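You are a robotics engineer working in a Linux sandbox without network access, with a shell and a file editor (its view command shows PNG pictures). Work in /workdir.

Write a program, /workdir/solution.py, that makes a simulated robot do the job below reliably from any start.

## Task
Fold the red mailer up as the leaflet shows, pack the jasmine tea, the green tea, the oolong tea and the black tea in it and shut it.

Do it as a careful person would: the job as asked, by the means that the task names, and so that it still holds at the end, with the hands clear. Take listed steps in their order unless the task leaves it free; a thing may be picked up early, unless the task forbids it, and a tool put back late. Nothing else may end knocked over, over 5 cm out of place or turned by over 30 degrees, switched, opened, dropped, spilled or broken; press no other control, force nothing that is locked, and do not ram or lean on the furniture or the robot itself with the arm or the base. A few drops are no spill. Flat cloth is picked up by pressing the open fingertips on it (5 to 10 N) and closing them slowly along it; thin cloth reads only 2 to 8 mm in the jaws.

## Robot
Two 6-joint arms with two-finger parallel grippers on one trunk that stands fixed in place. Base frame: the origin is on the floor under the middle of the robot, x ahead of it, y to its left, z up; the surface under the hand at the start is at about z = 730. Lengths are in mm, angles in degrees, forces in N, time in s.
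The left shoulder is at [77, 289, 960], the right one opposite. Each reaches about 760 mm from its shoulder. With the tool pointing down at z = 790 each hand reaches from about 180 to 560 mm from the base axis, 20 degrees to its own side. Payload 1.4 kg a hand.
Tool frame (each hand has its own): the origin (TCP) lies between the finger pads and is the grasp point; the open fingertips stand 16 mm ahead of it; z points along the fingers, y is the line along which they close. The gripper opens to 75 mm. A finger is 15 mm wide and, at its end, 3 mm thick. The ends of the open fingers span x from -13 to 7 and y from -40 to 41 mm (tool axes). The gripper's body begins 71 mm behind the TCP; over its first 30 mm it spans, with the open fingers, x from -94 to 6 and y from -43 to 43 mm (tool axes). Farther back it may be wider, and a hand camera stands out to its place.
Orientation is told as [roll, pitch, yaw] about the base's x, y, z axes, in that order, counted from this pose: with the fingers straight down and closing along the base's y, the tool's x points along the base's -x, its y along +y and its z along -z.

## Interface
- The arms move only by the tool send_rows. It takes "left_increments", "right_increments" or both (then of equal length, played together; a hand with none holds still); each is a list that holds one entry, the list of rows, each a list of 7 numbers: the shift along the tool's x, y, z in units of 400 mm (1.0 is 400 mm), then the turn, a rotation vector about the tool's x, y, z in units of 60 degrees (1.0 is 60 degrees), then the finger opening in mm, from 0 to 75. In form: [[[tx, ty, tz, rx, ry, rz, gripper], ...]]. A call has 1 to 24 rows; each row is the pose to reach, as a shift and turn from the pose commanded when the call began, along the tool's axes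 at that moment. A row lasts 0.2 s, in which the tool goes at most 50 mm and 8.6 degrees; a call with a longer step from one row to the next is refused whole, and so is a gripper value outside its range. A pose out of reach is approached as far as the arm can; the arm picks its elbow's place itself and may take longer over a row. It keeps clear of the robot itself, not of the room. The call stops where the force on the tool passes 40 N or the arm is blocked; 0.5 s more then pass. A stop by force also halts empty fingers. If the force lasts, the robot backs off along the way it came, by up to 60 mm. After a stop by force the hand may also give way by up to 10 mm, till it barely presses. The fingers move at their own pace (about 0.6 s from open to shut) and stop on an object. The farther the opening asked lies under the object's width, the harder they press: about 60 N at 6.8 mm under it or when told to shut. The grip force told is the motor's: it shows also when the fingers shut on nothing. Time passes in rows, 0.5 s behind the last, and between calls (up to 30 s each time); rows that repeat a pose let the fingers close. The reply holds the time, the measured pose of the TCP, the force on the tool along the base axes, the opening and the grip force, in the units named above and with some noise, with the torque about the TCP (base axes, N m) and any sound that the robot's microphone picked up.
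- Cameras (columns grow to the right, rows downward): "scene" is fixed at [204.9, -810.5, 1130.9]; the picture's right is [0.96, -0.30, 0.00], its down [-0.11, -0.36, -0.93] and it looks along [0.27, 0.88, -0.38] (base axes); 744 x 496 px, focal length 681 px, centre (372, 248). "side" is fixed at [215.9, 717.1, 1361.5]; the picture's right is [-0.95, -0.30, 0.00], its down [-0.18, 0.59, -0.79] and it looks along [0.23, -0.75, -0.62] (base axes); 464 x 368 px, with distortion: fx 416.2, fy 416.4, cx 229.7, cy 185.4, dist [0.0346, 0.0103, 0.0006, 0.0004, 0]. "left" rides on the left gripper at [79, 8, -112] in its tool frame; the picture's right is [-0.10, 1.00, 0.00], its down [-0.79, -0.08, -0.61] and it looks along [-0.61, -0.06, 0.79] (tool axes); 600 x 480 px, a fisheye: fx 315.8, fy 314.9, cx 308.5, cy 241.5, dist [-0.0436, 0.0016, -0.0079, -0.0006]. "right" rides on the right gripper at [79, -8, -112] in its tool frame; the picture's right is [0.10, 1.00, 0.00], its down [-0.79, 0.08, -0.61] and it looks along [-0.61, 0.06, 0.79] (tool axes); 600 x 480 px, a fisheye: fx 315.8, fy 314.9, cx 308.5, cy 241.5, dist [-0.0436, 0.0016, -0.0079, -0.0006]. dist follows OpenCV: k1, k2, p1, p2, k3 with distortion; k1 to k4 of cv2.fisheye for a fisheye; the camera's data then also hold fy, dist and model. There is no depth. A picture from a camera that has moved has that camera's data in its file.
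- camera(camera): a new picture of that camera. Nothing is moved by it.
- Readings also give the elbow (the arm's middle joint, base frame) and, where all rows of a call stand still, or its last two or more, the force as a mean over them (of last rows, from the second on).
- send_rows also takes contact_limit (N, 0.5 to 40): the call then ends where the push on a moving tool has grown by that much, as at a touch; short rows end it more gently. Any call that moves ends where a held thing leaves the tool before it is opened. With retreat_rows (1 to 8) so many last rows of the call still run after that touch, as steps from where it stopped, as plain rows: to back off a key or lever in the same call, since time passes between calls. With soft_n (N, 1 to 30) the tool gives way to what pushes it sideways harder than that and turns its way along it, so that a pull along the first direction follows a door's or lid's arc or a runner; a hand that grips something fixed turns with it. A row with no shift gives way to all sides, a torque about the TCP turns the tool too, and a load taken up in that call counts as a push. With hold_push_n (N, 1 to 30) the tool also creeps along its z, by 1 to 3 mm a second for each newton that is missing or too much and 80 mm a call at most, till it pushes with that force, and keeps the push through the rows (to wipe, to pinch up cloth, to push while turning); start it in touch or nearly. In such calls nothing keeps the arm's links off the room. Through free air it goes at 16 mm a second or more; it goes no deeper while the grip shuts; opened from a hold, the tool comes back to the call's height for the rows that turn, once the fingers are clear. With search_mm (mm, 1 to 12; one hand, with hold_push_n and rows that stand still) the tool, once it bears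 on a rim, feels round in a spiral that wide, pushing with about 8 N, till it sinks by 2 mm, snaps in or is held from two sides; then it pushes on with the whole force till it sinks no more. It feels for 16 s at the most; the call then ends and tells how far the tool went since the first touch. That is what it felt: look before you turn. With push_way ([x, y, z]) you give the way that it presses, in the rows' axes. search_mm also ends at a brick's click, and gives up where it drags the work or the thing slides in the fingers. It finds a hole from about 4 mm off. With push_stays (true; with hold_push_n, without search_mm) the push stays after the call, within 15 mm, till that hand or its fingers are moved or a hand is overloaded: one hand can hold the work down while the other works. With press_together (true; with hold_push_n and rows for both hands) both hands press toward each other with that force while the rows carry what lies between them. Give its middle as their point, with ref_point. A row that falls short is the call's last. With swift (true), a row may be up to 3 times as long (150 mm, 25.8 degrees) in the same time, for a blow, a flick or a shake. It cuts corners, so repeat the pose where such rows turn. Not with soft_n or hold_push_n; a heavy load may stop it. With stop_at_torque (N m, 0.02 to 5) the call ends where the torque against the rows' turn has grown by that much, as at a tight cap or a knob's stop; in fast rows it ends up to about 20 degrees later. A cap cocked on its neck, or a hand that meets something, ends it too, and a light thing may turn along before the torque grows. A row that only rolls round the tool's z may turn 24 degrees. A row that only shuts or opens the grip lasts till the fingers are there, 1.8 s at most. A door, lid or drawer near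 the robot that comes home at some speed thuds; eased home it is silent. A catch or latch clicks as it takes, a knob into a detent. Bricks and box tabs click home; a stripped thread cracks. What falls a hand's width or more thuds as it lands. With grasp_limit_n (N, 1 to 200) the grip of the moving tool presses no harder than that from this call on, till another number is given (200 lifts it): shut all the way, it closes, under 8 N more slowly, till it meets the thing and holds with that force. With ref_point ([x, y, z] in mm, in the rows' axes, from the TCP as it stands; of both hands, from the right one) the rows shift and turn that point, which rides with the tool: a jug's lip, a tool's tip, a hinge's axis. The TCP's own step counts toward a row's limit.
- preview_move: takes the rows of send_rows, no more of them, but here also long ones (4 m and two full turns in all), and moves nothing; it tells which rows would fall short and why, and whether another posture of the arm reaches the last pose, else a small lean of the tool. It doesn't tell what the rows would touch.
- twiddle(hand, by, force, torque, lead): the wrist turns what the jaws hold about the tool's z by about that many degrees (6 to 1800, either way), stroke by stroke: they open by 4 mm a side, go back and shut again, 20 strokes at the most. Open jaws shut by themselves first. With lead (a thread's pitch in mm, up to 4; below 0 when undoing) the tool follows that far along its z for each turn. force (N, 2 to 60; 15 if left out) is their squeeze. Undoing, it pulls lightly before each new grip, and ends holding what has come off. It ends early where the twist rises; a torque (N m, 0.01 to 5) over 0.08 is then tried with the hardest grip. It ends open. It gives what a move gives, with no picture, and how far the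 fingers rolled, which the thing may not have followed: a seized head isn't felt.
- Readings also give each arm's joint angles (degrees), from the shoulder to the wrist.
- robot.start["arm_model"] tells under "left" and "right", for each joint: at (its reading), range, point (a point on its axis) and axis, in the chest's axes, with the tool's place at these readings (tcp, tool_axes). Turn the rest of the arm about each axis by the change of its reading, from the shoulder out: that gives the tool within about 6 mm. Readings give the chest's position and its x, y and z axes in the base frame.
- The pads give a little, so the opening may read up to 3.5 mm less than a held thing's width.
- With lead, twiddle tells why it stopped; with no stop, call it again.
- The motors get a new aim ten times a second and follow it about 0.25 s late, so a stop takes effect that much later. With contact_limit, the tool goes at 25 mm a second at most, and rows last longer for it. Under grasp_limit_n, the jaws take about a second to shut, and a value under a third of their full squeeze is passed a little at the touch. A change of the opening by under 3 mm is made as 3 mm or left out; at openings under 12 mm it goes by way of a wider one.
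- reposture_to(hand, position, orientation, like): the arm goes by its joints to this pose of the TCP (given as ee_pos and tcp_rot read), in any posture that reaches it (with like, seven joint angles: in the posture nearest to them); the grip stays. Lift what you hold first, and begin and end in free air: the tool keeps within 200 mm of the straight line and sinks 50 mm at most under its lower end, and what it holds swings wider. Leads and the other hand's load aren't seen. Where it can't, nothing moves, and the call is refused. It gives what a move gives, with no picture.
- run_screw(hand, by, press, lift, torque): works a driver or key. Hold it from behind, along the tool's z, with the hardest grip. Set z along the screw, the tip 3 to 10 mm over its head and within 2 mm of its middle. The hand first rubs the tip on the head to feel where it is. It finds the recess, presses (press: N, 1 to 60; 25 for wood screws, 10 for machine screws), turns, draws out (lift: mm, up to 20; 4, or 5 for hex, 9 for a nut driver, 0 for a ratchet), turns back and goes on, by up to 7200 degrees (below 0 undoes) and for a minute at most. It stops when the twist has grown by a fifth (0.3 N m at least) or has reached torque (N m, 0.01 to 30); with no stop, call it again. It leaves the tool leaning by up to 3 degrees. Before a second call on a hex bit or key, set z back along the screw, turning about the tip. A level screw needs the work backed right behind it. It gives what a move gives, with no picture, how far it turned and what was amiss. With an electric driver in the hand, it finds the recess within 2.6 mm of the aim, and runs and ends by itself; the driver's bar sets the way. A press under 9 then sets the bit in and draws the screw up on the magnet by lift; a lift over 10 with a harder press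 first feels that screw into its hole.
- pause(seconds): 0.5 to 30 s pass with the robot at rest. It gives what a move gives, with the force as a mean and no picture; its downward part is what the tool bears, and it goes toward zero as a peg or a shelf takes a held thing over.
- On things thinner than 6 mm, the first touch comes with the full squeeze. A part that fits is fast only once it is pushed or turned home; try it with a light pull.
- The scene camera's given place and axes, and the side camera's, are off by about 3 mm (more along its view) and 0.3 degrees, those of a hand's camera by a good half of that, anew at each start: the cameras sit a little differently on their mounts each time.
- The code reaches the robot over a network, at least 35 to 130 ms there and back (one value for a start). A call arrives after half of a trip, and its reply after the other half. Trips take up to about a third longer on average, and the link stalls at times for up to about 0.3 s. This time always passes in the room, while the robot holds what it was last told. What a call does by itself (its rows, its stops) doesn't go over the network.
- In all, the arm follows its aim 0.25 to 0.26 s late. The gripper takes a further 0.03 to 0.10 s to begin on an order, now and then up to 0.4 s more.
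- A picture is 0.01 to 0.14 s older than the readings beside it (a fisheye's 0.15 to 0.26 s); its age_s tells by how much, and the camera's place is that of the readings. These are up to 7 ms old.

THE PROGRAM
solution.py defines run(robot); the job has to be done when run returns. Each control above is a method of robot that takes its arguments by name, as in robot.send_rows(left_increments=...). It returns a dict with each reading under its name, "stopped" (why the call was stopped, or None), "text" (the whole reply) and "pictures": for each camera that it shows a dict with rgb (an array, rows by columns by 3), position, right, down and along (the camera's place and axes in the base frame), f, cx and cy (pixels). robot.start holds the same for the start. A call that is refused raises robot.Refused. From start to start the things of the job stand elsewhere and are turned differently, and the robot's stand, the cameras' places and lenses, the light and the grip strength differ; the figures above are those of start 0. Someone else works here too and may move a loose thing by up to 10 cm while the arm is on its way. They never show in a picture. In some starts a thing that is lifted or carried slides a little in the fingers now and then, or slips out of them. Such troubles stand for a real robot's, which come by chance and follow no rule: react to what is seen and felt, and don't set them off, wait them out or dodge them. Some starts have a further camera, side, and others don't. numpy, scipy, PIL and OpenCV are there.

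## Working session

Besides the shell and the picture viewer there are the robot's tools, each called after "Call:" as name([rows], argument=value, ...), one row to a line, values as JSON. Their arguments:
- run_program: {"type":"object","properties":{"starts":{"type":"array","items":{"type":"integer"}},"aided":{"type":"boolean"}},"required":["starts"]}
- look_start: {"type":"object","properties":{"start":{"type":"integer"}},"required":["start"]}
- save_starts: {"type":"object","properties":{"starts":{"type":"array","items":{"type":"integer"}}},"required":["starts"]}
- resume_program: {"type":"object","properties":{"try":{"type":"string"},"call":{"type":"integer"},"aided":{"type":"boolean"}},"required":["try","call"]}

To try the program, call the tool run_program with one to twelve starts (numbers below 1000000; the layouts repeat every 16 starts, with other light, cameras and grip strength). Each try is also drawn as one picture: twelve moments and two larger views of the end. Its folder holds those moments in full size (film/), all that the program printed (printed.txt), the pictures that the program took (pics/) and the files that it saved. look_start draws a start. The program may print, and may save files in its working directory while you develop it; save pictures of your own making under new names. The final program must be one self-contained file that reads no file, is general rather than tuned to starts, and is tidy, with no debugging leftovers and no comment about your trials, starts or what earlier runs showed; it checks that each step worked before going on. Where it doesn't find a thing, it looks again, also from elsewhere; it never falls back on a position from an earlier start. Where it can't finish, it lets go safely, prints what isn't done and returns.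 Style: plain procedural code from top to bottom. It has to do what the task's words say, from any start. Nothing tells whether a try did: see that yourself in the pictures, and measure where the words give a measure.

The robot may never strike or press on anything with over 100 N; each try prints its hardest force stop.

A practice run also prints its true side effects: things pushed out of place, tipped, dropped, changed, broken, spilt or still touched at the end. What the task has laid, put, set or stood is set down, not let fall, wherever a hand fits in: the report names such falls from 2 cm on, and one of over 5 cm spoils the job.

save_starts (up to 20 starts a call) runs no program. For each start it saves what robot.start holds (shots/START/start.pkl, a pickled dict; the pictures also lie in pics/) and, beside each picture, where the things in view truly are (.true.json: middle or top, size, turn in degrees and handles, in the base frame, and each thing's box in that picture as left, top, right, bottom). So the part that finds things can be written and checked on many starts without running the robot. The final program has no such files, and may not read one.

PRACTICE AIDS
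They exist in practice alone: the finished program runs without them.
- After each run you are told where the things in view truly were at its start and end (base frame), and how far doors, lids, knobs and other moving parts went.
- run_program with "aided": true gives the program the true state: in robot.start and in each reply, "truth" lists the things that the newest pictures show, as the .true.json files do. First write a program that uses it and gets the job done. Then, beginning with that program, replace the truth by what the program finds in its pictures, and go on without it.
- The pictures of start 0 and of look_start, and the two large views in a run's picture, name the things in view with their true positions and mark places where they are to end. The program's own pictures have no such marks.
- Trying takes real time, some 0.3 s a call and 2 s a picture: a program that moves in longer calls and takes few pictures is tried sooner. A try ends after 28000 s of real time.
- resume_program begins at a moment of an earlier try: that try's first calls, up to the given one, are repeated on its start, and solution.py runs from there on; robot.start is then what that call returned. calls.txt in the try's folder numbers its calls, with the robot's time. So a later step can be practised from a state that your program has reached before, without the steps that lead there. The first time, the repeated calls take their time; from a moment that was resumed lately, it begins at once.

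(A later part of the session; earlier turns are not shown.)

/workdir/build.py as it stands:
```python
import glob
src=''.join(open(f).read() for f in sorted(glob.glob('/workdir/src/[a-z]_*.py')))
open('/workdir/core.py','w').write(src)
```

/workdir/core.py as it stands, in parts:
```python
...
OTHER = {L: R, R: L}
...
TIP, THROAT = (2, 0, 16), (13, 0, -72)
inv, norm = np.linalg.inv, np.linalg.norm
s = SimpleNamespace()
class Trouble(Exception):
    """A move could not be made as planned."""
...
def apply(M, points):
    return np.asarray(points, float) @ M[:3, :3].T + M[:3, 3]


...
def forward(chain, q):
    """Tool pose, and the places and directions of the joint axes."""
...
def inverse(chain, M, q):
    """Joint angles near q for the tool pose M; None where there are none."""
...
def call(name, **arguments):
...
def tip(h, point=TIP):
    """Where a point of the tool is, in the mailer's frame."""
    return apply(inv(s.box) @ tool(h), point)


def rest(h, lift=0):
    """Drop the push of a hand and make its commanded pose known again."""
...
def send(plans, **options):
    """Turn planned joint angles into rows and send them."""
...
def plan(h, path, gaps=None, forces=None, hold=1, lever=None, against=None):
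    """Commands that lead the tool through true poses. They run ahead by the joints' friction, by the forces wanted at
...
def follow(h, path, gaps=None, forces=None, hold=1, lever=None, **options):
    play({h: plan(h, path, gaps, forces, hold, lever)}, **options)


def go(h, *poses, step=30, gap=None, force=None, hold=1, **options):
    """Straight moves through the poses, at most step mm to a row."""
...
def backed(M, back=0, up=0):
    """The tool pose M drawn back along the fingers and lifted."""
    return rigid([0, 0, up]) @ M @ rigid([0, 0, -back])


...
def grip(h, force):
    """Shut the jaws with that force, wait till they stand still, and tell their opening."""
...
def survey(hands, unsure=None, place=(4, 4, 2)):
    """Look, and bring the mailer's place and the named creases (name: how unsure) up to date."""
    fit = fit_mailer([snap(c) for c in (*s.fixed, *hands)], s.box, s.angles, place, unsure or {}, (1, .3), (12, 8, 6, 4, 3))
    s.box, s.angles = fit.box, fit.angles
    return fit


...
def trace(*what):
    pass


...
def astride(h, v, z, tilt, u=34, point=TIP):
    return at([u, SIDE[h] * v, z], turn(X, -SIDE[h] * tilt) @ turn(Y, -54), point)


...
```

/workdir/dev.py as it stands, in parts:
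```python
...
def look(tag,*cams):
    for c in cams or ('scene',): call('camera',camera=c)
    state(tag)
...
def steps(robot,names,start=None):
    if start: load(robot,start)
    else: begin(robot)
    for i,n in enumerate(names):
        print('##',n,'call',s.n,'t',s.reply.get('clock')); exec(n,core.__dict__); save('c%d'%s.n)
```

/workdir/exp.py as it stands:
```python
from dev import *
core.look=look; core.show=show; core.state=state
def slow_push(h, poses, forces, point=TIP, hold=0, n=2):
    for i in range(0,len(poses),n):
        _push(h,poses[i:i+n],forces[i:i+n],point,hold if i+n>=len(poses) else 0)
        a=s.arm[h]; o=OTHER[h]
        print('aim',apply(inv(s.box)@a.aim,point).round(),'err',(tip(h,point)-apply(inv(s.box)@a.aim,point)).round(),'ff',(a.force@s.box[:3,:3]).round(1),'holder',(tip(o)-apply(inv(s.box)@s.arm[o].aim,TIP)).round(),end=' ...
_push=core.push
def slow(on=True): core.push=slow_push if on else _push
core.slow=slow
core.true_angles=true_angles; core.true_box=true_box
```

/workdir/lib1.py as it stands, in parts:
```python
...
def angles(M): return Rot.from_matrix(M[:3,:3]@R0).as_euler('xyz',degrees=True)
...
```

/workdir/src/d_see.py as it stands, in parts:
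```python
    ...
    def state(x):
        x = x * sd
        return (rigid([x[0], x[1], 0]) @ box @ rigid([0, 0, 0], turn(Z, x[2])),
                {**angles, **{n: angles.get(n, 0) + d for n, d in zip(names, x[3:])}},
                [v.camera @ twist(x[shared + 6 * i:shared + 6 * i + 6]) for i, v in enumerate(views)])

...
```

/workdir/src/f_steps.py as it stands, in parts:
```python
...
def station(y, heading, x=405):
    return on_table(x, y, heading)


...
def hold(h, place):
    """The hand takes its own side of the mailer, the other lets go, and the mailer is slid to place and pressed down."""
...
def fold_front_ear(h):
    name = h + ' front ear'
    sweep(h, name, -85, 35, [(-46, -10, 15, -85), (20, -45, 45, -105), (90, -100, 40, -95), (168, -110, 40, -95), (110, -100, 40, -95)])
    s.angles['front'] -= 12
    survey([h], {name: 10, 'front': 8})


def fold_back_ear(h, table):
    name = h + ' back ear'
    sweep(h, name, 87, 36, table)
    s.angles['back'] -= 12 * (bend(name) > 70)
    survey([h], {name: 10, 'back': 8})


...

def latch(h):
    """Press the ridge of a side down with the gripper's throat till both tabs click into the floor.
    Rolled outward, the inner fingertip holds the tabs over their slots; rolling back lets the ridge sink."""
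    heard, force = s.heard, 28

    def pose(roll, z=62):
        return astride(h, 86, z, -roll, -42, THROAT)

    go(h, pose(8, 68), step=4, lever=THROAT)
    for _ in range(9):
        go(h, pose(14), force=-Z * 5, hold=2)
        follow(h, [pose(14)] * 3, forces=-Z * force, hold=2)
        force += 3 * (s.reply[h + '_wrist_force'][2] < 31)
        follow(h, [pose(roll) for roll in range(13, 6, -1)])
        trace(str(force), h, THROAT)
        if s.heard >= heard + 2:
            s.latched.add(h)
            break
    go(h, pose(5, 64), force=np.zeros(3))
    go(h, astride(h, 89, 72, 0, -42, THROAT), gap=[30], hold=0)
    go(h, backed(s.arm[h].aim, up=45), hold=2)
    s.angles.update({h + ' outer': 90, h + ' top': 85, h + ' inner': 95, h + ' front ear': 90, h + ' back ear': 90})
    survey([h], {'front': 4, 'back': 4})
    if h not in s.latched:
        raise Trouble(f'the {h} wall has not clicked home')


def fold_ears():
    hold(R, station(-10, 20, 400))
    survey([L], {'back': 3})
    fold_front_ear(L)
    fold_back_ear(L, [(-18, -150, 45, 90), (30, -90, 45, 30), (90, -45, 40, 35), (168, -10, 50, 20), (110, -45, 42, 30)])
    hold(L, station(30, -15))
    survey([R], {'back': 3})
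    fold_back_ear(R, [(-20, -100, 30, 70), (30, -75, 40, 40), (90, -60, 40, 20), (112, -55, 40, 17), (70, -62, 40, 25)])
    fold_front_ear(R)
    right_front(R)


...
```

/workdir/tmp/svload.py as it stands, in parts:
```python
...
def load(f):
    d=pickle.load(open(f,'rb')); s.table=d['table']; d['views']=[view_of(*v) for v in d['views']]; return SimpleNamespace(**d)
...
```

Call:
resume_program(try="103_start10", call=380, aided=true)

```text
start 10: the program ran to its end; ended at 561 s after 13 calls; force stops 0; side effects: present right back ear is still touched; present left side is still touched; present left inner is still touched; present left roll is still touched; picture: runs/104_start10/film.png
truly, at the start (base frame, mm): red mailer middle [429.0, -10.0, 731.0], turned -104.0 degrees; jasmine tea middle [498.0, 382.0, 740.0], turned -92.0 degrees; red mailer inside top [433.0, -11.0, 732.0], turned -104.0 degrees; green tea middle [570.0, -277.0, 740.0], turned -25.0 degrees; oolong tea middle [486.0, 298.0, 740.0], turned -105.0 degrees; black tea middle [475.0, -250.0, 740.0], turned 130.0 degrees; red mailer left front ear middle [376.0, 121.0, 731.0], turned to -0.0 degrees (shut 90.0, open 0.0); red mailer left inner wall middle [475.0, 169.0, 731.0], turned to 0.0 degrees (shut 90.0, open 0.0); red mailer left wall top middle [467.0, 139.0, 731.0], turned to 0.0 degrees (shut 90.0, open 0.0); red mailer left outer wall middle [459.0, 108.0, 731.0], turned to -0.0 degrees (shut 90.0, open 0.0); red mailer front wall middle [347.0, 11.0, 731.0], turned to 0.0 degrees (shut 90.0, open 0.0); red mailer right front ear middle [320.0, -100.0, 731.0], turned to -0.0 degrees (shut 90.0, open 0.0); red mailer left back ear middle [539.0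, 79.0, 731.0], turned to 0.0 degrees (shut 90.0, open 0.0); red mailer right outer wall middle [399.0, -128.0, 731.0], turned to -0.0 degrees (shut 90.0, open 0.0); red mailer right wall top middle [391.0, -159.0, 731.0], turned to 0.0 degrees (shut 90.0, open 0.0); red mailer right inner wall middle [384.0, -190.0, 731.0], turned to 0.0 degrees (shut 90.0, open 0.0)
truly, at the end (base frame, mm): red mailer middle [403.0, 21.0, 731.0], turned -107.0 degrees; jasmine tea middle [498.0, 382.0, 740.0], turned -92.0 degrees; green tea middle [570.0, -277.0, 740.0], turned -25.0 degrees; oolong tea middle [397.0, 342.0, 740.0], turned -82.0 degrees; black tea middle [471.0, -272.0, 740.0], turned 89.0 degrees; red mailer left back ear middle [458.0, 97.0, 758.0], turned to 90.0 degrees (shut 90.0, open 0.0); red mailer left inner wall middle [428.0, 104.0, 764.0], turned to 121.0 degrees (shut 90.0, open 0.0); red mailer left outer wall middle [430.0, 109.0, 761.0], turned to 90.4 degrees (shut 90.0, open 0.0); red mailer right back ear middle [406.0, -88.0, 758.0], turned to 55.7 degrees (shut 90.0, open 0.0); red mailer left wall top middle [429.0, 106.0, 791.0], turned to 58.6 degrees (shut 90.0, open 0.0); red mailer right outer wall middle [367.0, -95.0, 732.0], turned to 0.9 degrees (shut 90.0, open 0.0); red mailer left front ear middle [399.0, 115.0, 758.0], turned to 90.0 degrees (shut 90.0, open 0.0); red mailer right front ear middle [347.0, -55.0, 758.0], turned to 90.0 degrees (shut 90.0, open 0.0); red mailer right wall top middle [358.0, -126.0, 732.0], turned to 0.2 degrees (shut 90.0, open 0.0); red mailer right inner wall middle [353.0, -143.0, 757.0], turned to 58.2 degrees (shut 90.0, open 0.0); red mailer right lid wing middle [424.0, -94.0, 846.0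], turned to 0.3 degrees (shut 90.0, open 0.0)
truly, parts that move: red mailer left front ear turns from 90 (shut) to 0 (open) degrees: -0 at the start, -0 to 90.2 on the way, 90 at the end; red mailer left inner wall turns from 90 (shut) to 0 (open) degrees: 0 at the start, 0 to 139.3 on the way, 121 at the end; red mailer left wall top turns from 90 (shut) to 0 (open) degrees: 0 at the start, -1.4 to 58.6 on the way, 58.6 at the end; red mailer left outer wall turns from 90 (shut) to 0 (open) degrees: -0 at the start, -6.6 to 90.5 on the way, 90.4 at the end; red mailer front wall turns from 90 (shut) to 0 (open) degrees: 0 at the start, 0 to 92 on the way, 92 at the end; red mailer right front ear turns from 90 (shut) to 0 (open) degrees: -0 at the start, -0 to 90.1 on the way, 90 at the end; red mailer left back ear turns from 90 (shut) to 0 (open) degrees: 0 at the start, 0 to 90.2 on the way, 90 at the end; red mailer right outer wall turns from 90 (shut) to 0 (open) degrees: -0 at the start, -0 to 2.4 on the way, 0.9 at the end
## 
h=L
def pose(roll, z=62): return astride(h, 86, z, -roll, -42, THROAT)
for f in (18,24,28):
    go(h, pose(1), force=-Z * f, hold=2); trace(str(f),h,THROAT)
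grip(h,6); trace('g6',h,THROAT)
go(h, pose(1), force=-Z * 34, hold=2); trace('34',h,THROAT)
grip(h,25); trace('g25',h,THROAT)
grip(h,5); trace('g5',h,THROAT)
go(h, pose(1), force=-Z * 40, hold=2); trace('40',h,THROAT)
 call 380 t 545.4
  ! 381 stopped in row 4 (left hand): the held thing left the tool; the commanded pose is now the measured one
18 l [-43.5  85.6  60.7] g 15.0 0.1 F [5.1, -4.3, 9.9]  T 403 21 -17  li=128 lt=42 lo=90
24 l [-44.   85.6  59.6] g 15.0 0.0 F [0.1, -1.9, 17.6]  T 403 21 -17  li=127 lt=42 lo=90
28 l [-45.2  86.   57.8] g 15.0 0.6 F [-0.4, -1.2, 24.5]  T 403 21 -17  li=127 lt=42 lo=90
g6 l [-45.1  87.2  57.6] g 7.7 8.4 F [0.9, -1.5, 22.5]  T 403 21 -17  li=123 lt=56 lo=90
34 l [-47.1  88.   53.9] g 7.7 8.7 F [3.1, -2.7, 24.6]  T 403 21 -17  li=122 lt=57 lo=90
g25 l [-47.1  88.1  53.9] g 7.4 21.5 F [0.5, -1.2, 25.6]  T 403 21 -17  li=122 lt=58 lo=90
g5 l [-47.1  88.1  53.8] g 7.7 7.1 F [1.4, -1.4, 25.4]  T 403 21 -17  li=121 lt=58 lo=90
40 l [-47.9  88.4  53. ] g 7.7 7.3 F [1.9, -2.1, 29.5]  T 403 21 -17  li=121 lt=59 lo=90
CHECKPOINT c393 call 393
```

```bash
cd /workdir && cat > solution.py <<'E'
import sys; sys.path.insert(0,'/workdir')
from exp import *
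@guarded
def run(robot):
    steps(robot,["""h=L
def pose(roll, z=62): return astride(h, 86, z, -roll, -42, THROAT)
go(h, pose(3), gap=[26], hold=2); trace('open',h,THROAT)
for f in (18,24,28,34):
    go(h, pose(3), force=-Z * f, hold=2); trace(str(f),h,THROAT)
look('x',R,'scene')
grip(h,25); trace('g25',h,THROAT)
grip(h,5); trace('g5',h,THROAT)
go(h, pose(1), force=-Z * 40, hold=2); trace('40',h,THROAT)
"""],'/workdir/runs/103_start10/c380.pkl')
E
```

```text
(no output)
```

Call:
resume_program(try="103_start10", call=380, aided=true)

```text
start 10: the program ran to its end; ended at 559 s after 16 calls; force stops 0; side effects: present right back ear is still touched; present left side is still touched; present left inner is still touched; present left roll is still touched; picture: runs/105_start10/film.png
truly, at the start (base frame, mm): red mailer middle [429.0, -10.0, 731.0], turned -104.0 degrees; jasmine tea middle [498.0, 382.0, 740.0], turned -92.0 degrees; red mailer inside top [433.0, -11.0, 732.0], turned -104.0 degrees; green tea middle [570.0, -277.0, 740.0], turned -25.0 degrees; oolong tea middle [486.0, 298.0, 740.0], turned -105.0 degrees; black tea middle [475.0, -250.0, 740.0], turned 130.0 degrees; red mailer left front ear middle [376.0, 121.0, 731.0], turned to -0.0 degrees (shut 90.0, open 0.0); red mailer left inner wall middle [475.0, 169.0, 731.0], turned to 0.0 degrees (shut 90.0, open 0.0); red mailer left wall top middle [467.0, 139.0, 731.0], turned to 0.0 degrees (shut 90.0, open 0.0); red mailer left outer wall middle [459.0, 108.0, 731.0], turned to -0.0 degrees (shut 90.0, open 0.0); red mailer front wall middle [347.0, 11.0, 731.0], turned to 0.0 degrees (shut 90.0, open 0.0); red mailer right front ear middle [320.0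, -100.0, 731.0], turned to -0.0 degrees (shut 90.0, open 0.0); red mailer left back ear middle [539.0, 79.0, 731.0], turned to 0.0 degrees (shut 90.0, open 0.0); red mailer right outer wall middle [399.0, -128.0, 731.0], turned to -0.0 degrees (shut 90.0, open 0.0); red mailer right wall top middle [391.0, -159.0, 731.0], turned to 0.0 degrees (shut 90.0, open 0.0); red mailer right inner wall middle [384.0, -190.0, 731.0], turned to 0.0 degrees (shut 90.0, open 0.0)
truly, at the end (base frame, mm): red mailer middle [402.0, 21.0, 731.0], turned -107.0 degrees; jasmine tea middle [498.0, 382.0, 740.0], turned -92.0 degrees; green tea middle [570.0, -277.0, 740.0], turned -25.0 degrees; oolong tea middle [397.0, 342.0, 740.0], turned -82.0 degrees; black tea middle [471.0, -272.0, 740.0], turned 89.0 degrees; red mailer left inner wall middle [427.0, 104.0, 763.0], turned to 110.1 degrees (shut 90.0, open 0.0); red mailer left outer wall middle [429.0, 109.0, 761.0], turned to 89.9 degrees (shut 90.0, open 0.0); red mailer right back ear middle [406.0, -88.0, 759.0], turned to 56.0 degrees (shut 90.0, open 0.0); red mailer left wall top middle [428.0, 106.0, 791.0], turned to 70.0 degrees (shut 90.0, open 0.0); red mailer right outer wall middle [367.0, -96.0, 732.0], turned to 0.9 degrees (shut 90.0, open 0.0); red mailer left front ear middle [398.0, 115.0, 758.0], turned to 89.6 degrees (shut 90.0, open 0.0); red mailer right front ear middle [347.0, -56.0, 758.0], turned to 90.0 degrees (shut 90.0, open 0.0); red mailer right wall top middle [358.0, -126.0, 732.0], turned to 0.2 degrees (shut 90.0, open 0.0); red mailer right inner wall middle [353.0, -143.0, 757.0], turned to 58.2 degrees (shut 90.0, open 0.0); red mailer right lid wing middle [424.0, -94.0, 846.0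], turned to 0.3 degrees (shut 90.0, open 0.0); red mailer left lid wing middle [481.0, 105.0, 846.0], turned to 7.9 degrees (shut 90.0, open 0.0)
truly, parts that move: red mailer left front ear turns from 90 (shut) to 0 (open) degrees: -0 at the start, -0 to 90.2 on the way, 89.6 at the end; red mailer left inner wall turns from 90 (shut) to 0 (open) degrees: 0 at the start, 0 to 128.8 on the way, 110.1 at the end; red mailer left wall top turns from 90 (shut) to 0 (open) degrees: 0 at the start, 0 to 73 on the way, 70 at the end; red mailer left outer wall turns from 90 (shut) to 0 (open) degrees: -0 at the start, -0 to 90.5 on the way, 89.9 at the end; red mailer front wall turns from 90 (shut) to 0 (open) degrees: 0 at the start, 0 to 0 on the way, 0 at the end; red mailer right front ear turns from 90 (shut) to 0 (open) degrees: -0 at the start, -0 to 90 on the way, 90 at the end; red mailer left back ear turns from 90 (shut) to 0 (open) degrees: 0 at the start, 0 to 0 on the way, 0 at the end; red mailer right outer wall turns from 90 (shut) to 0 (open) degrees: -0 at the start, -0 to 0.9 on the way, 0.9 at the end
## h=L
def pose(roll, z=62): return astride(h, 86, z, -roll, -42, THROAT)
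go(h, pose(3), gap=[26], hold=2); trace('open',h,THROAT)
for f in (18,24,28,34):
    go(h, pose(3), force=-Z * f, hold=2); trace(str(f),h,THROAT)
look('x',R,'scene')
grip(h,25); trace('g25',h,THROAT)
grip(h,5); trace('g5',h,THROAT)
go(h, pose(1), force=-Z * 40, hold=2); trace('40',h,THROAT)
 call 380 t 545.4
open l [-37.8  81.5  63.5] g 25.9 0.0 F [4.4, -3.9, 3.4]  T 404 21 -18  li=121 lt=38 lo=90 back=92
18 l [-41.   82.4  60.8] g 25.9 0.0 F [3.2, -3.4, 9.5]  T 404 21 -18  li=121 lt=38 lo=90 back=92
24 l [-42.4  82.8  59.5] g 25.9 0.0 F [1.9, -2.2, 16.8]  T 404 21 -18  li=121 lt=38 lo=90 back=92
28 l [-42.8  82.7  58.2] g 25.9 0.0 F [0.0, -1.7, 22.8]  T 404 21 -18  li=108 lt=52 lo=89 back=92
34 l [-45.2  83.5  53.7] g 25.6 0.0 F [3.2, -3.2, 25.9]  T 404 21 -18  li=104 lt=56 lo=89 back=92
x T 404 21 -18  li=104 lt=56 lo=89 back=92
g25 l [-45.5  86.8  52.6] g 8.3 24.5 F [-0.5, 3.0, 27.9]  T 404 20 -18  li=109 lt=71 lo=90
g5 l [-45.6  86.8  52.8] g 8.3 24.7 F [1.2, 4.0, 27.0]  T 404 20 -18  li=109 lt=71 lo=90
  ! 393 stops so far: 1
  ! 393 stopped in row 3 (left hand): the arm was blocked; the commanded pose is now the measured one
ERR the move ended early: stopped in row 3 (left hand): the arm was blocked; the commanded pose is now the measured one [('run', 5), ('steps', 88), ('<module>', 9), ('go', 495), ('follow', 485), ('play', 478), ('send', 430)]
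end T 402 21 -17  lt=70 lo=90 back=91
```

```bash
cd /workdir && cat > solution.py <<'E'
import sys; sys.path.insert(0,'/workdir')
from exp import *
@guarded
def run(robot):
    steps(robot,["""h=L
def pose(roll, z=62): return astride(h, 86, z, -roll, -42, THROAT)
def bear(gap,n=12,**kw):
    r=call('send_rows',left_increments=[[[0,0,0,0,0,0,gap]]*n],hold_push_n=30,push_way=(s.arm[h].command[:3,:3].T@-Z).tolist(),push_stays=True,**kw)
    trace('bear',h,THROAT)
go(h, pose(3), gap=[26], hold=2); trace('open',h,THROAT)
go(h, pose(3), force=-Z * 24, hold=2); trace('24',h,THROAT)
bear(26); bear(26); bear(0,grasp_limit_n=6); bear(0); bear(0)
"""],'/workdir/runs/103_start10/c380.pkl')
E
```

```text
(no output)
```

Call:
resume_program(try="103_start10", call=380, aided=true)

```text
start 10: the program ran to its end; ended at 563 s after 7 calls; force stops 0; side effects: present right back ear is still touched; present left side is still touched; present left inner is still touched; present left roll is still touched; picture: runs/106_start10/film.png
truly, at the start (base frame, mm): red mailer middle [429.0, -10.0, 731.0], turned -104.0 degrees; jasmine tea middle [498.0, 382.0, 740.0], turned -92.0 degrees; red mailer inside top [433.0, -11.0, 732.0], turned -104.0 degrees; green tea middle [570.0, -277.0, 740.0], turned -25.0 degrees; oolong tea middle [486.0, 298.0, 740.0], turned -105.0 degrees; black tea middle [475.0, -250.0, 740.0], turned 130.0 degrees; red mailer left front ear middle [376.0, 121.0, 731.0], turned to -0.0 degrees (shut 90.0, open 0.0); red mailer left inner wall middle [475.0, 169.0, 731.0], turned to 0.0 degrees (shut 90.0, open 0.0); red mailer left wall top middle [467.0, 139.0, 731.0], turned to 0.0 degrees (shut 90.0, open 0.0);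 red mailer left outer wall middle [459.0, 108.0, 731.0], turned to -0.0 degrees (shut 90.0, open 0.0); red mailer front wall middle [347.0, 11.0, 731.0], turned to 0.0 degrees (shut 90.0, open 0.0); red mailer right front ear middle [320.0, -100.0, 731.0], turned to -0.0 degrees (shut 90.0, open 0.0); red mailer left back ear middle [539.0, 79.0, 731.0], turned to 0.0 degrees (shut 90.0, open 0.0); red mailer right outer wall middle [399.0, -128.0, 731.0], turned to -0.0 degrees (shut 90.0, open 0.0); red mailer right wall top middle [391.0, -159.0, 731.0], turned to 0.0 degrees (shut 90.0, open 0.0); red mailer right inner wall middle [384.0, -190.0, 731.0], turned to 0.0 degrees (shut 90.0, open 0.0)
truly, at the end (base frame, mm): red mailer middle [404.0, 20.0, 731.0], turned -108.0 degrees; jasmine tea middle [498.0, 382.0, 740.0], turned -92.0 degrees; green tea middle [570.0, -277.0, 740.0], turned -25.0 degrees; oolong tea middle [397.0, 342.0, 740.0], turned -82.0 degrees; black tea middle [471.0, -272.0, 740.0], turned 89.0 degrees; red mailer right back ear middle [406.0, -89.0, 758.0], turned to 54.9 degrees (shut 90.0, open 0.0); red mailer left inner wall middle [428.0, 96.0, 762.0], turned to 76.9 degrees (shut 90.0, open 0.0); red mailer left outer wall middle [432.0, 109.0, 761.0], turned to 89.1 degrees (shut 90.0, open 0.0); red mailer left wall top middle [431.0, 106.0, 790.0], turned to 89.1 degrees (shut 90.0, open 0.0); red mailer right outer wall middle [367.0, -95.0, 732.0], turned to 0.9 degrees (shut 90.0, open 0.0); red mailer left front ear middle [402.0, 115.0, 758.0], turned to 89.5 degrees (shut 90.0, open 0.0); red mailer right front ear middle [347.0, -55.0, 758.0], turned to 90.0 degrees (shut 90.0, open 0.0); red mailer right wall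 top middle [357.0, -126.0, 732.0], turned to 0.2 degrees (shut 90.0, open 0.0); red mailer right inner wall middle [352.0, -142.0, 757.0], turned to 58.2 degrees (shut 90.0, open 0.0); red mailer right lid wing middle [424.0, -95.0, 846.0], turned to 0.3 degrees (shut 90.0, open 0.0); red mailer back wall middle [457.0, 3.0, 761.0], turned to 91.3 degrees (shut 90.0, open 0.0)
truly, parts that move: red mailer left front ear turns from 90 (shut) to 0 (open) degrees: -0 at the start, -0 to 90.2 on the way, 89.5 at the end; red mailer left inner wall turns from 90 (shut) to 0 (open) degrees: 0 at the start, 0 to 128.8 on the way, 76.9 at the end; red mailer left wall top turns from 90 (shut) to 0 (open) degrees: 0 at the start, 0 to 89.1 on the way, 89.1 at the end; red mailer left outer wall turns from 90 (shut) to 0 (open) degrees: -0 at the start, -0 to 90.5 on the way, 89.1 at the end; red mailer front wall turns from 90 (shut) to 0 (open) degrees: 0 at the start, 0 to 0 on the way, 0 at the end; red mailer right front ear turns from 90 (shut) to 0 (open) degrees: -0 at the start, -0 to 90 on the way, 90 at the end; red mailer left back ear turns from 90 (shut) to 0 (open) degrees: 0 at the start, 0 to 0 on the way, 0 at the end; red mailer right outer wall turns from 90 (shut) to 0 (open) degrees: -0 at the start, -0 to 0.9 on the way, 0.9 at the end
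## h=L
def pose(roll, z=62): return astride(h, 86, z, -roll, -42, THROAT)
def bear(gap,n=12,**kw):
    r=call('send_rows',left_increments=[[[0,0,0,0,0,0,gap]]*n],hold_push_n=30,push_way=(s.arm[h].command[:3,:3].T@-Z).tolist(),push_stays=True,**kw)
    trace('bear',h,THROAT)
go(h, pose(3), gap=[26], hold=2); trace('open',h,THROAT)
go(h, pose(3), force=-Z * 24, hold=2); trace('24',h,THROAT)
bear(26); bear(26); bear(0,grasp_limit_n=6); bear(0); bear(0)
 call 380 t 545.4
open l [-37.8  81.5  63.5] g 25.9 0.0 F [4.4, -3.9, 3.4]  T 404 21 -18  li=121 lt=38 lo=90 back=92
24 l [-42.2  82.7  59.7] g 25.9 0.0 F [3.1, -3.1, 14.3]  T 404 21 -18  li=121 lt=38 lo=90 back=92
bear l [-41.2  83.3  53.6] g 25.9 0.0 F [-7.8, 0.1, 30.5]  T 404 20 -18  li=88 lt=72 lo=88 back=91
bear l [-40.9  83.1  53.3] g 25.9 0.0 F [-8.4, 0.6, 30.7]  T 404 20 -18  li=85 lt=76 lo=89 back=91
bear l [-41.   83.5  52. ] g 20.8 5.7 F [-7.6, 2.0, 31.7]  T 404 20 -18  li=77 lt=89 lo=89 back=91
bear l [-41.   83.5  52. ] g 20.8 4.8 F [-8.2, 1.0, 31.1]  T 404 20 -18  li=77 lt=89 lo=89 back=91
bear l [-40.9  83.5  52. ] g 20.8 5.2 F [-8.0, 1.5, 31.3]  T 404 20 -18  li=77 lt=89 lo=89 back=91
CHECKPOINT c387 call 387
```

```bash
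cd /workdir && cat > solution.py <<'E'
import sys; sys.path.insert(0,'/workdir')
from exp import *
@guarded
def run(robot):
    steps(robot,["""h=L
def pose(roll, z=62): return astride(h, 86, z, -roll, -42, THROAT)
def bear(rolls,**kw):
    follow(h,[pose(r) for r in rolls],hold=0,hold_push_n=30,push_way=(s.arm[h].command[:3,:3].T@-Z).tolist(),push_stays=True,**kw)
    trace('bear%d'%rolls[-1],h,THROAT)
go(h, pose(3), gap=[24], hold=2); trace('open',h,THROAT)
go(h, pose(3), force=-Z * 28, hold=2); trace('28',h,THROAT)
bear([3]*10); bear([5,7,9,11,11]); bear([12,13,14,15,15]); bear([16,17,18,19,19]); bear([20,21,22,23,23]); bear([23]*5)
"""],'/workdir/runs/103_start10/c380.pkl')
E
```

```text
(no output)
```

Call:
resume_program(try="103_start10", call=380, aided=true)

```text
start 10: the program ran to its end; ended at 559 s after 8 calls; force stops 0; side effects: present right back ear is still touched; present left side is still touched; present left inner is still touched; present left roll is still touched; picture: runs/107_start10/film.png
truly, at the start (base frame, mm): red mailer middle [429.0, -10.0, 731.0], turned -104.0 degrees; jasmine tea middle [498.0, 382.0, 740.0], turned -92.0 degrees; red mailer inside top [433.0, -11.0, 732.0], turned -104.0 degrees; green tea middle [570.0, -277.0, 740.0], turned -25.0 degrees; oolong tea middle [486.0, 298.0, 740.0], turned -105.0 degrees; black tea middle [475.0, -250.0, 740.0], turned 130.0 degrees; red mailer left front ear middle [376.0, 121.0, 731.0], turned to -0.0 degrees (shut 90.0, open 0.0); red mailer left inner wall middle [475.0, 169.0, 731.0], turned to 0.0 degrees (shut 90.0, open 0.0); red mailer left wall top middle [467.0, 139.0, 731.0], turned to 0.0 degrees (shut 90.0, open 0.0); red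 mailer left outer wall middle [459.0, 108.0, 731.0], turned to -0.0 degrees (shut 90.0, open 0.0); red mailer front wall middle [347.0, 11.0, 731.0], turned to 0.0 degrees (shut 90.0, open 0.0); red mailer right front ear middle [320.0, -100.0, 731.0], turned to -0.0 degrees (shut 90.0, open 0.0); red mailer left back ear middle [539.0, 79.0, 731.0], turned to 0.0 degrees (shut 90.0, open 0.0); red mailer right outer wall middle [399.0, -128.0, 731.0], turned to -0.0 degrees (shut 90.0, open 0.0); red mailer right wall top middle [391.0, -159.0, 731.0], turned to 0.0 degrees (shut 90.0, open 0.0); red mailer right inner wall middle [384.0, -190.0, 731.0], turned to 0.0 degrees (shut 90.0, open 0.0)
truly, at the end (base frame, mm): red mailer middle [403.0, 21.0, 731.0], turned -108.0 degrees; jasmine tea middle [498.0, 382.0, 740.0], turned -92.0 degrees; green tea middle [570.0, -277.0, 740.0], turned -25.0 degrees; oolong tea middle [397.0, 342.0, 740.0], turned -82.0 degrees; black tea middle [471.0, -272.0, 740.0], turned 89.0 degrees; red mailer left outer wall middle [431.0, 108.0, 761.0], turned to 90.5 degrees (shut 90.0, open 0.0); red mailer right back ear middle [406.0, -89.0, 758.0], turned to 55.2 degrees (shut 90.0, open 0.0); red mailer left inner wall middle [428.0, 100.0, 763.0], turned to 101.7 degrees (shut 90.0, open 0.0); red mailer left wall top middle [430.0, 105.0, 791.0], turned to 72.3 degrees (shut 90.0, open 0.0); red mailer right outer wall middle [367.0, -95.0, 732.0], turned to 1.1 degrees (shut 90.0, open 0.0); red mailer left front ear middle [400.0, 114.0, 758.0], turned to 92.6 degrees (shut 90.0, open 0.0); red mailer right front ear middle [347.0, -55.0, 758.0], turned to 90.0 degrees (shut 90.0, open 0.0); red mailer right wall top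 middle [357.0, -126.0, 732.0], turned to 0.2 degrees (shut 90.0, open 0.0); red mailer right inner wall middle [352.0, -142.0, 757.0], turned to 58.2 degrees (shut 90.0, open 0.0); red mailer right lid wing middle [424.0, -95.0, 846.0], turned to 0.3 degrees (shut 90.0, open 0.0); red mailer left lid wing middle [484.0, 104.0, 846.0], turned to 7.9 degrees (shut 90.0, open 0.0)
truly, parts that move: red mailer left front ear turns from 90 (shut) to 0 (open) degrees: -0 at the start, -0 to 92.7 on the way, 92.6 at the end; red mailer left inner wall turns from 90 (shut) to 0 (open) degrees: 0 at the start, 0 to 128.8 on the way, 101.7 at the end; red mailer left wall top turns from 90 (shut) to 0 (open) degrees: 0 at the start, 0 to 75.7 on the way, 72.3 at the end; red mailer left outer wall turns from 90 (shut) to 0 (open) degrees: -0 at the start, -0 to 90.5 on the way, 90.5 at the end; red mailer front wall turns from 90 (shut) to 0 (open) degrees: 0 at the start, 0 to 0 on the way, 0 at the end; red mailer right front ear turns from 90 (shut) to 0 (open) degrees: -0 at the start, -0 to 90 on the way, 90 at the end; red mailer left back ear turns from 90 (shut) to 0 (open) degrees: 0 at the start, 0 to 0 on the way, 0 at the end; red mailer right outer wall turns from 90 (shut) to 0 (open) degrees: -0 at the start, -0 to 1.1 on the way, 1.1 at the end
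## h=L
def pose(roll, z=62): return astride(h, 86, z, -roll, -42, THROAT)
def bear(rolls,**kw):
    follow(h,[pose(r) for r in rolls],hold=0,hold_push_n=30,push_way=(s.arm[h].command[:3,:3].T@-Z).tolist(),push_stays=True,**kw)
    trace('bear%d'%rolls[-1],h,THROAT)
go(h, pose(3), gap=[24], hold=2); trace('open',h,THROAT)
go(h, pose(3), force=-Z * 28, hold=2); trace('28',h,THROAT)
bear([3]*10); bear([5,7,9,11,11]); bear([12,13,14,15,15]); bear([16,17,18,19,19]); bear([20,21,22,23,23]); bear([23]*5)
 call 380 t 545.4
open l [-38.3  81.9  63.5] g 24.0 0.2 F [4.6, -3.6, 3.3]  T 404 21 -17  li=123 lt=38 lo=90 back=92
28 l [-43.4  82.9  58.9] g 24.0 0.3 F [3.6, -2.0, 17.7]  T 404 21 -17  li=118 lt=42 lo=90 back=92
bear3 l [-44.3  84.2  52.7] g 23.7 0.0 F [-5.9, 0.6, 31.7]  T 403 21 -17  li=96 lt=67 lo=89 back=92
bear11 l [-43.5  83.   50.7] g 24.6 4.2 F [-5.8, 2.7, 31.6]  T 403 21 -17  li=95 lt=76 lo=89
bear15 l [-42.9  82.2  49.8] g 25.3 8.4 F [-4.7, 3.5, 30.3]  T 403 21 -18  li=97 lt=76 lo=89
bear19 l [-43.3  80.2  49.5] g 25.9 12.9 F [-5.6, 3.5, 31.5]  T 403 21 -18  li=99 lt=74 lo=90
bear23 l [-42.   78.4  49.2] g 26.9 25.3 F [-4.6, 4.1, 30.8]  T 403 21 -18  li=101 lt=72 lo=90
bear23 l [-42.1  78.5  49.6] g 26.6 24.5 F [-6.3, 4.2, 30.2]  T 403 21 -18  li=102 lt=72 lo=90
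CHECKPOINT c388 call 388
```

```bash
cd /workdir && cat > solution.py <<'E'
import sys; sys.path.insert(0,'/workdir')
from exp import *
@guarded
def run(robot):
    steps(robot,["""h=L
def pose(roll, z=62): return astride(h, 86, z, -roll, -42, THROAT)
def bear(force):
    a=s.arm[h]; row=plan(h,[a.aim],forces=-Z*28,hold=0)[0]; M=forward(a.read,row.told)[0]
    send({h:[row]*3}); depth=0
    for _ in range(6):
        miss=force-s.reply[h+'_wrist_force'][2]
        if miss<1.5: break
        depth+=min(25,2.5*miss)
        send({h:[SimpleNamespace(told=inverse(a.read,backed(M,up=-depth),row.told),gap=a.gap)]*3}); trace('d%d'%depth,h,THROAT)
    a.force=-Z*28
go(h, pose(3), gap=[24], hold=2); trace('open',h,THROAT)
bear(36)
go(h, pose(1), force=-Z*3, hold=2); trace('rel',h,THROAT)
grip(h,7); trace('g',h,THROAT)
bear(33)
go(h, pose(1), force=-Z*3, hold=2); trace('rel',h,THROAT)
"""],'/workdir/runs/103_start10/c380.pkl')
E
```

```text
(no output)
```

Call:
resume_program(try="103_start10", call=380, aided=true)

```text
start 10: the program ran to its end; ended at 549 s after 6 calls; force stops 1, the hardest at 54 N; side effects: present right back ear is still touched; present left inner is still touched; present left roll is still touched; picture: runs/108_start10/film.png
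truly, at the start (base frame, mm): red mailer middle [429.0, -10.0, 731.0], turned -104.0 degrees; jasmine tea middle [498.0, 382.0, 740.0], turned -92.0 degrees; red mailer inside top [433.0, -11.0, 732.0], turned -104.0 degrees; green tea middle [570.0, -277.0, 740.0], turned -25.0 degrees; oolong tea middle [486.0, 298.0, 740.0], turned -105.0 degrees; black tea middle [475.0, -250.0, 740.0], turned 130.0 degrees; red mailer left front ear middle [376.0, 121.0, 731.0], turned to -0.0 degrees (shut 90.0, open 0.0); red mailer left inner wall middle [475.0, 169.0, 731.0], turned to 0.0 degrees (shut 90.0, open 0.0); red mailer left wall top middle [467.0, 139.0, 731.0], turned to 0.0 degrees (shut 90.0, open 0.0); red mailer left outer wall middle [459.0, 108.0, 731.0], turned to -0.0 degrees (shut 90.0, open 0.0); red mailer front wall middle [347.0, 11.0, 731.0], turned to 0.0 degrees (shut 90.0, open 0.0); red mailer right front ear middle [320.0, -100.0, 731.0], turned to -0.0 degrees (shut 90.0, open 0.0); red mailer left back ear middle [539.0, 79.0, 731.0], turned to 0.0 degrees (shut 90.0, open 0.0); red mailer right outer wall middle [399.0, -128.0, 731.0], turned to -0.0 degrees (shut 90.0, open 0.0); red mailer right wall top middle [391.0, -159.0, 731.0], turned to 0.0 degrees (shut 90.0, open 0.0); red mailer right inner wall middle [384.0, -190.0, 731.0], turned to 0.0 degrees (shut 90.0, open 0.0)
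truly, at the end (base frame, mm): red mailer middle [404.0, 20.0, 731.0], turned -108.0 degrees; jasmine tea middle [498.0, 382.0, 740.0], turned -92.0 degrees; green tea middle [570.0, -277.0, 740.0], turned -25.0 degrees; oolong tea middle [397.0, 342.0, 740.0], turned -82.0 degrees; black tea middle [471.0, -272.0, 740.0], turned 89.0 degrees; red mailer right back ear middle [406.0, -89.0, 759.0], turned to 54.9 degrees (shut 90.0, open 0.0); red mailer left outer wall middle [433.0, 109.0, 761.0], turned to 88.7 degrees (shut 90.0, open 0.0); red mailer left wall top middle [432.0, 107.0, 790.0], turned to 76.7 degrees (shut 90.0, open 0.0); red mailer right outer wall middle [367.0, -95.0, 732.0], turned to 0.8 degrees (shut 90.0, open 0.0); red mailer left front ear middle [403.0, 115.0, 758.0], turned to 89.5 degrees (shut 90.0, open 0.0); red mailer right front ear middle [348.0, -55.0, 758.0], turned to 90.0 degrees (shut 90.0, open 0.0); red mailer right wall top middle [357.0, -126.0, 732.0], turned to 0.2 degrees (shut 90.0, open 0.0); red mailer right inner wall middle [352.0, -142.0, 757.0], turned to 58.2 degrees (shut 90.0, open 0.0); red mailer right lid wing middle [424.0, -95.0, 846.0], turned to 0.3 degrees (shut 90.0, open 0.0); red mailer back wall middle [457.0, 3.0, 761.0], turned to 91.4 degrees (shut 90.0, open 0.0); red mailer left lid wing middle [485.0, 103.0, 846.0], turned to 7.9 degrees (shut 90.0, open 0.0)
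truly, parts that move: red mailer left front ear turns from 90 (shut) to 0 (open) degrees: -0 at the start, -0 to 90.2 on the way, 89.5 at the end; red mailer left inner wall turns from 90 (shut) to 0 (open) degrees: 0 at the start, 0 to 128.8 on the way, 86.1 at the end; red mailer left wall top turns from 90 (shut) to 0 (open) degrees: 0 at the start, 0 to 77.2 on the way, 76.7 at the end; red mailer left outer wall turns from 90 (shut) to 0 (open) degrees: -0 at the start, -0 to 90.5 on the way, 88.7 at the end; red mailer front wall turns from 90 (shut) to 0 (open) degrees: 0 at the start, 0 to 0 on the way, 0 at the end; red mailer right front ear turns from 90 (shut) to 0 (open) degrees: -0 at the start, -0 to 90 on the way, 90 at the end; red mailer left back ear turns from 90 (shut) to 0 (open) degrees: 0 at the start, 0 to 0 on the way, 0 at the end; red mailer right outer wall turns from 90 (shut) to 0 (open) degrees: -0 at the start, -0 to 0.9 on the way, 0.8 at the end
## h=L
def pose(roll, z=62): return astride(h, 86, z, -roll, -42, THROAT)
def bear(force):
    a=s.arm[h]; row=plan(h,[a.aim],forces=-Z*28,hold=0)[0]; M=forward(a.read,row.told)[0]
    send({h:[row]*3}); depth=0
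    for _ in range(6):
        miss=force-s.reply[h+'_wrist_force'][2]
        if miss<1.5: break
        depth+=min(25,2.5*miss)
        send({h:[SimpleNamespace(told=inverse(a.read,backed(M,up=-depth),row.told),gap=a.gap)]*3}); trace('d%d'%depth,h,THROAT)
    a.force=-Z*28
go(h, pose(3), gap=[24], hold=2); trace('open',h,THROAT)
bear(36)
go(h, pose(1), force=-Z*3, hold=2); trace('rel',h,THROAT)
grip(h,7); trace('g',h,THROAT)
bear(33)
go(h, pose(1), force=-Z*3, hold=2); trace('rel',h,THROAT)
 call 380 t 545.4
open l [-38.3  81.9  63.5] g 24.0 0.2 F [4.6, -3.6, 3.3]  T 404 21 -17  li=123 lt=38 lo=90 back=92
  ! 383 stops so far: 1, the hardest at 54 N
  ! 383 stopped in row 3 (left hand): the force on the tool passed its limit at 54 N (the readings are from after the stop); the commanded pose is now the measured one
ERR the move ended early: stopped in row 3 (left hand): the force on the tool passed its limit at 54 N (the readings are from after the stop); the commanded pose is now the measured one [('run', 5), ('steps', 88), ('<module>', 13), ('bear', 10), ('send', 430)]
end T 404 20 -18  lt=77 lo=89 back=91
```

```bash
cd /workdir && cat > solution.py <<'E'
import sys; sys.path.insert(0,'/workdir')
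from exp import *
@guarded
def run(robot):
    steps(robot,["""h=L
def pose(roll, z=62): return astride(h, 86, z, -roll, -42, THROAT)
def bear(n=12,**kw):
    follow(h,[s.arm[h].aim]*n,hold=0,hold_push_n=30,push_way=(s.arm[h].command[:3,:3].T@-Z).tolist(),**kw)
    trace('bear',h,THROAT)
s.arm[h].gap=0
rest(h); trace('rest',h,THROAT)
go(h, pose(1,64), force=-Z*2, hold=2); trace('rel',h,THROAT)
grip(h,8); trace('g',h,THROAT)
go(h, pose(1), force=-Z * 24, hold=2); trace('24',h,THROAT)
bear()
call('pause',seconds=1); trace('p',h,THROAT)
rest(h); trace('rest',h,THROAT)
"""],'/workdir/runs/106_start10/c387.pkl')
E
```

```text
(no output)
```

Call:
resume_program(try="106_start10", call=387, aided=true)

```text
start 10: the program ran to its end; ended at 575 s after 8 calls; force stops 0; side effects: present right back ear is still touched; present left side is still touched; present left inner is still touched; present left roll is still touched; picture: runs/109_start10/film.png
truly, at the start (base frame, mm): red mailer middle [429.0, -10.0, 731.0], turned -104.0 degrees; jasmine tea middle [498.0, 382.0, 740.0], turned -92.0 degrees; red mailer inside top [433.0, -11.0, 732.0], turned -104.0 degrees; green tea middle [570.0, -277.0, 740.0], turned -25.0 degrees; oolong tea middle [486.0, 298.0, 740.0], turned -105.0 degrees; black tea middle [475.0, -250.0, 740.0], turned 130.0 degrees; red mailer left front ear middle [376.0, 121.0, 731.0], turned to -0.0 degrees (shut 90.0, open 0.0); red mailer left inner wall middle [475.0, 169.0, 731.0], turned to 0.0 degrees (shut 90.0, open 0.0); red mailer left wall top middle [467.0, 139.0, 731.0], turned to 0.0 degrees (shut 90.0, open 0.0); red mailer left outer wall middle [459.0, 108.0, 731.0], turned to -0.0 degrees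 (shut 90.0, open 0.0); red mailer front wall middle [347.0, 11.0, 731.0], turned to 0.0 degrees (shut 90.0, open 0.0); red mailer right front ear middle [320.0, -100.0, 731.0], turned to -0.0 degrees (shut 90.0, open 0.0); red mailer left back ear middle [539.0, 79.0, 731.0], turned to 0.0 degrees (shut 90.0, open 0.0); red mailer right outer wall middle [399.0, -128.0, 731.0], turned to -0.0 degrees (shut 90.0, open 0.0); red mailer right wall top middle [391.0, -159.0, 731.0], turned to 0.0 degrees (shut 90.0, open 0.0); red mailer right inner wall middle [384.0, -190.0, 731.0], turned to 0.0 degrees (shut 90.0, open 0.0)
truly, at the end (base frame, mm): red mailer middle [402.0, 20.0, 731.0], turned -107.0 degrees; jasmine tea middle [498.0, 382.0, 740.0], turned -92.0 degrees; green tea middle [570.0, -277.0, 740.0], turned -25.0 degrees; oolong tea middle [397.0, 342.0, 740.0], turned -82.0 degrees; black tea middle [471.0, -272.0, 740.0], turned 89.0 degrees; red mailer left inner wall middle [427.0, 103.0, 761.0], turned to 89.4 degrees (shut 90.0, open 0.0); red mailer left outer wall middle [428.0, 108.0, 761.0], turned to 89.7 degrees (shut 90.0, open 0.0); red mailer right back ear middle [406.0, -89.0, 759.0], turned to 56.1 degrees (shut 90.0, open 0.0); red mailer left wall top middle [427.0, 105.0, 790.0], turned to 91.0 degrees (shut 90.0, open 0.0); red mailer right outer wall middle [367.0, -97.0, 732.0], turned to 0.8 degrees (shut 90.0, open 0.0); red mailer left front ear middle [398.0, 114.0, 758.0], turned to 89.5 degrees (shut 90.0, open 0.0); red mailer right front ear middle [346.0, -57.0, 758.0], turned to 90.0 degrees (shut 90.0, open 0.0); red mailer right wall top middle [358.0, -127.0, 732.0], turned to 0.2 degrees (shut 90.0, open 0.0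); red mailer right inner wall middle [353.0, -144.0, 757.0], turned to 58.2 degrees (shut 90.0, open 0.0); red mailer right lid wing middle [424.0, -95.0, 846.0], turned to 0.3 degrees (shut 90.0, open 0.0); red mailer left lid wing middle [481.0, 104.0, 846.0], turned to 7.9 degrees (shut 90.0, open 0.0)
truly, parts that move: red mailer left front ear turns from 90 (shut) to 0 (open) degrees: -0 at the start, -0 to 90.2 on the way, 89.5 at the end; red mailer left inner wall turns from 90 (shut) to 0 (open) degrees: 0 at the start, 0 to 128.8 on the way, 89.4 at the end; red mailer left wall top turns from 90 (shut) to 0 (open) degrees: 0 at the start, 0 to 91 on the way, 91 at the end; red mailer left outer wall turns from 90 (shut) to 0 (open) degrees: -0 at the start, -0 to 90.5 on the way, 89.7 at the end; red mailer front wall turns from 90 (shut) to 0 (open) degrees: 0 at the start, 0 to 0 on the way, 0 at the end; red mailer right front ear turns from 90 (shut) to 0 (open) degrees: -0 at the start, -0 to 90 on the way, 90 at the end; red mailer left back ear turns from 90 (shut) to 0 (open) degrees: 0 at the start, 0 to 0 on the way, 0 at the end; red mailer right outer wall turns from 90 (shut) to 0 (open) degrees: -0 at the start, -0 to 1.4 on the way, 0.8 at the end
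## h=L
def pose(roll, z=62): return astride(h, 86, z, -roll, -42, THROAT)
def bear(n=12,**kw):
    follow(h,[s.arm[h].aim]*n,hold=0,hold_push_n=30,push_way=(s.arm[h].command[:3,:3].T@-Z).tolist(),**kw)
    trace('bear',h,THROAT)
s.arm[h].gap=0
rest(h); trace('rest',h,THROAT)
go(h, pose(1,64), force=-Z*2, hold=2); trace('rel',h,THROAT)
grip(h,8); trace('g',h,THROAT)
go(h, pose(1), force=-Z * 24, hold=2); trace('24',h,THROAT)
bear()
call('pause',seconds=1); trace('p',h,THROAT)
rest(h); trace('rest',h,THROAT)
 call 387 t 563.1
rest l [-35.8  82.3  59.7] g 20.8 4.8 F [-3.0, 1.5, 8.3]  T 404 20 -18  li=77 lt=89 lo=89 back=91
rel l [-42.6  87.1  62.5] g 11.2 3.8 F [4.0, -1.5, 0.1]  T 402 20 -17  li=104 lt=72 lo=90
g l [-43.1  87.4  62.6] g 7.7 10.4 F [1.3, 0.3, 0.6]  T 402 20 -17  li=109 lt=71 lo=90
  ! 392 heard: click, click
24 l [-47.7  88.9  53.8] g 8.0 8.7 F [-4.7, 1.0, 27.1]  T 402 20 -17  li=95 lt=85 lo=90
bear l [-47.7  89.2  53.4] g 8.0 8.9 F [-7.8, 2.9, 31.5]  T 402 20 -17  li=92 lt=89 lo=90
p l [-47.6  89.1  53.2] g 8.0 9.0 F [-7.2, 2.8, 31.2]  T 402 20 -17  li=90 lt=91 lo=90
rest l [-42.6  88.1  60.1] g 8.0 8.9 F [-3.5, 1.2, 6.7]  T 402 20 -17  li=89 lt=91 lo=90
CHECKPOINT c395 call 395
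```

```bash
cd /workdir
python - <<'E'
p='src/f_steps.py'; t=open(p).read()
old=t[t.index('def latch(h)'):t.index('def fold_ears')]
new='''def bear(h, poses, gap, **options):
    """Go through the poses while pressing down with 30 N."""
    follow(h, poses, [gap], hold=0, hold_push_n=30, push_way=(s.arm[h].command[:3, :3].T @ -Z).tolist(), **options)
    trace('bore', h, THROAT)


def latch(h):
    """Press the ridge of a side down with the gripper's throat: first with the inner wall hanging free, which sets the
    ridge's crease, and then with the wall squeezed flat, so that both tabs click into their slots."""
    heard = s.heard

    def pose(roll, z=62):
        return astride(h, 86, z, -roll, -42, THROAT)

    go(h, pose(4, 68), step=4, lever=THROAT)
    for _ in range(4):
        go(h, pose(5), force=-Z * 10, hold=2)
        go(h, pose(3), gap=[24], hold=2)
        go(h, pose(3), force=-Z * 24, hold=2)
        bear(h, [pose(roll) for roll in [3] * 8 + [5, 6, 4, 2] * 4], 24)
        bear(h, [pose(2)] * 12, 0, grasp_limit_n=6)
        rest(h)
        go(h, pose(1, 64), force=-Z * 2, lever=THROAT, hold=2)
        grip(h, 8)
        trace('flat', h, THROAT)
        go(h, pose(1), force=-Z * 22, hold=2)
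        bear(h, [pose(1)] * 10, 0)
        rest(h)
        if s.heard >= heard + 2:
            s.latched.add(h)
            break
    go(h, astride(h, 89, 72, 0, -42, THROAT), gap=[30], hold=0)
    go(h, backed(s.arm[h].aim, up=45), hold=2)
    s.angles.update({h + ' outer': 90, h + ' top': 85, h + ' inner': 95, h + ' front ear': 90, h + ' back ear': 90})
    survey([h], {'front': 4, 'back': 4})
    if h not in s.latched:
        raise Trouble(f'the {h} wall has not clicked home')


'''
t=t.replace(old,new); open(p,'w').write(t)
E
python build.py; cat > solution.py <<'E'
import sys; sys.path.insert(0,'/workdir')
from exp import *
_p=core.push
def tp(h, poses, forces, point=TIP, hold=0):
    _p(h,poses,forces,point,hold); a=s.arm[h]; o=OTHER[h]
    print('aim',apply(inv(s.box)@a.aim,point).round(),'err',(tip(h,point)-apply(inv(s.box)@a.aim,point)).round(),'ff',(a.force@s.box[:3,:3]).round(1),'hold',(tip(o)-apply(inv(s.box)@s.arm[o].aim,TIP)).round(),end=' '); state()
    if s.__dict__.get('pics'): look('  ','side')
core.push=tp
@guarded
def run(robot):
    steps(robot,["""s.mute=['inner','right']; hold(R, station(-10, 20, 400))
survey([L], {'back': 3})
fold_front_ear(L)""","""s.pics=1
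fold_back_ear(L, [(-18, -150, 45, 90), (30, -90, 45, 30), (90, -45, 40, 35), (168, -10, 50, 20), (110, -45, 42, 30)])
"""],'/workdir/runs/102_start0/c261.pkl')
E
```

```text
(no output)
```

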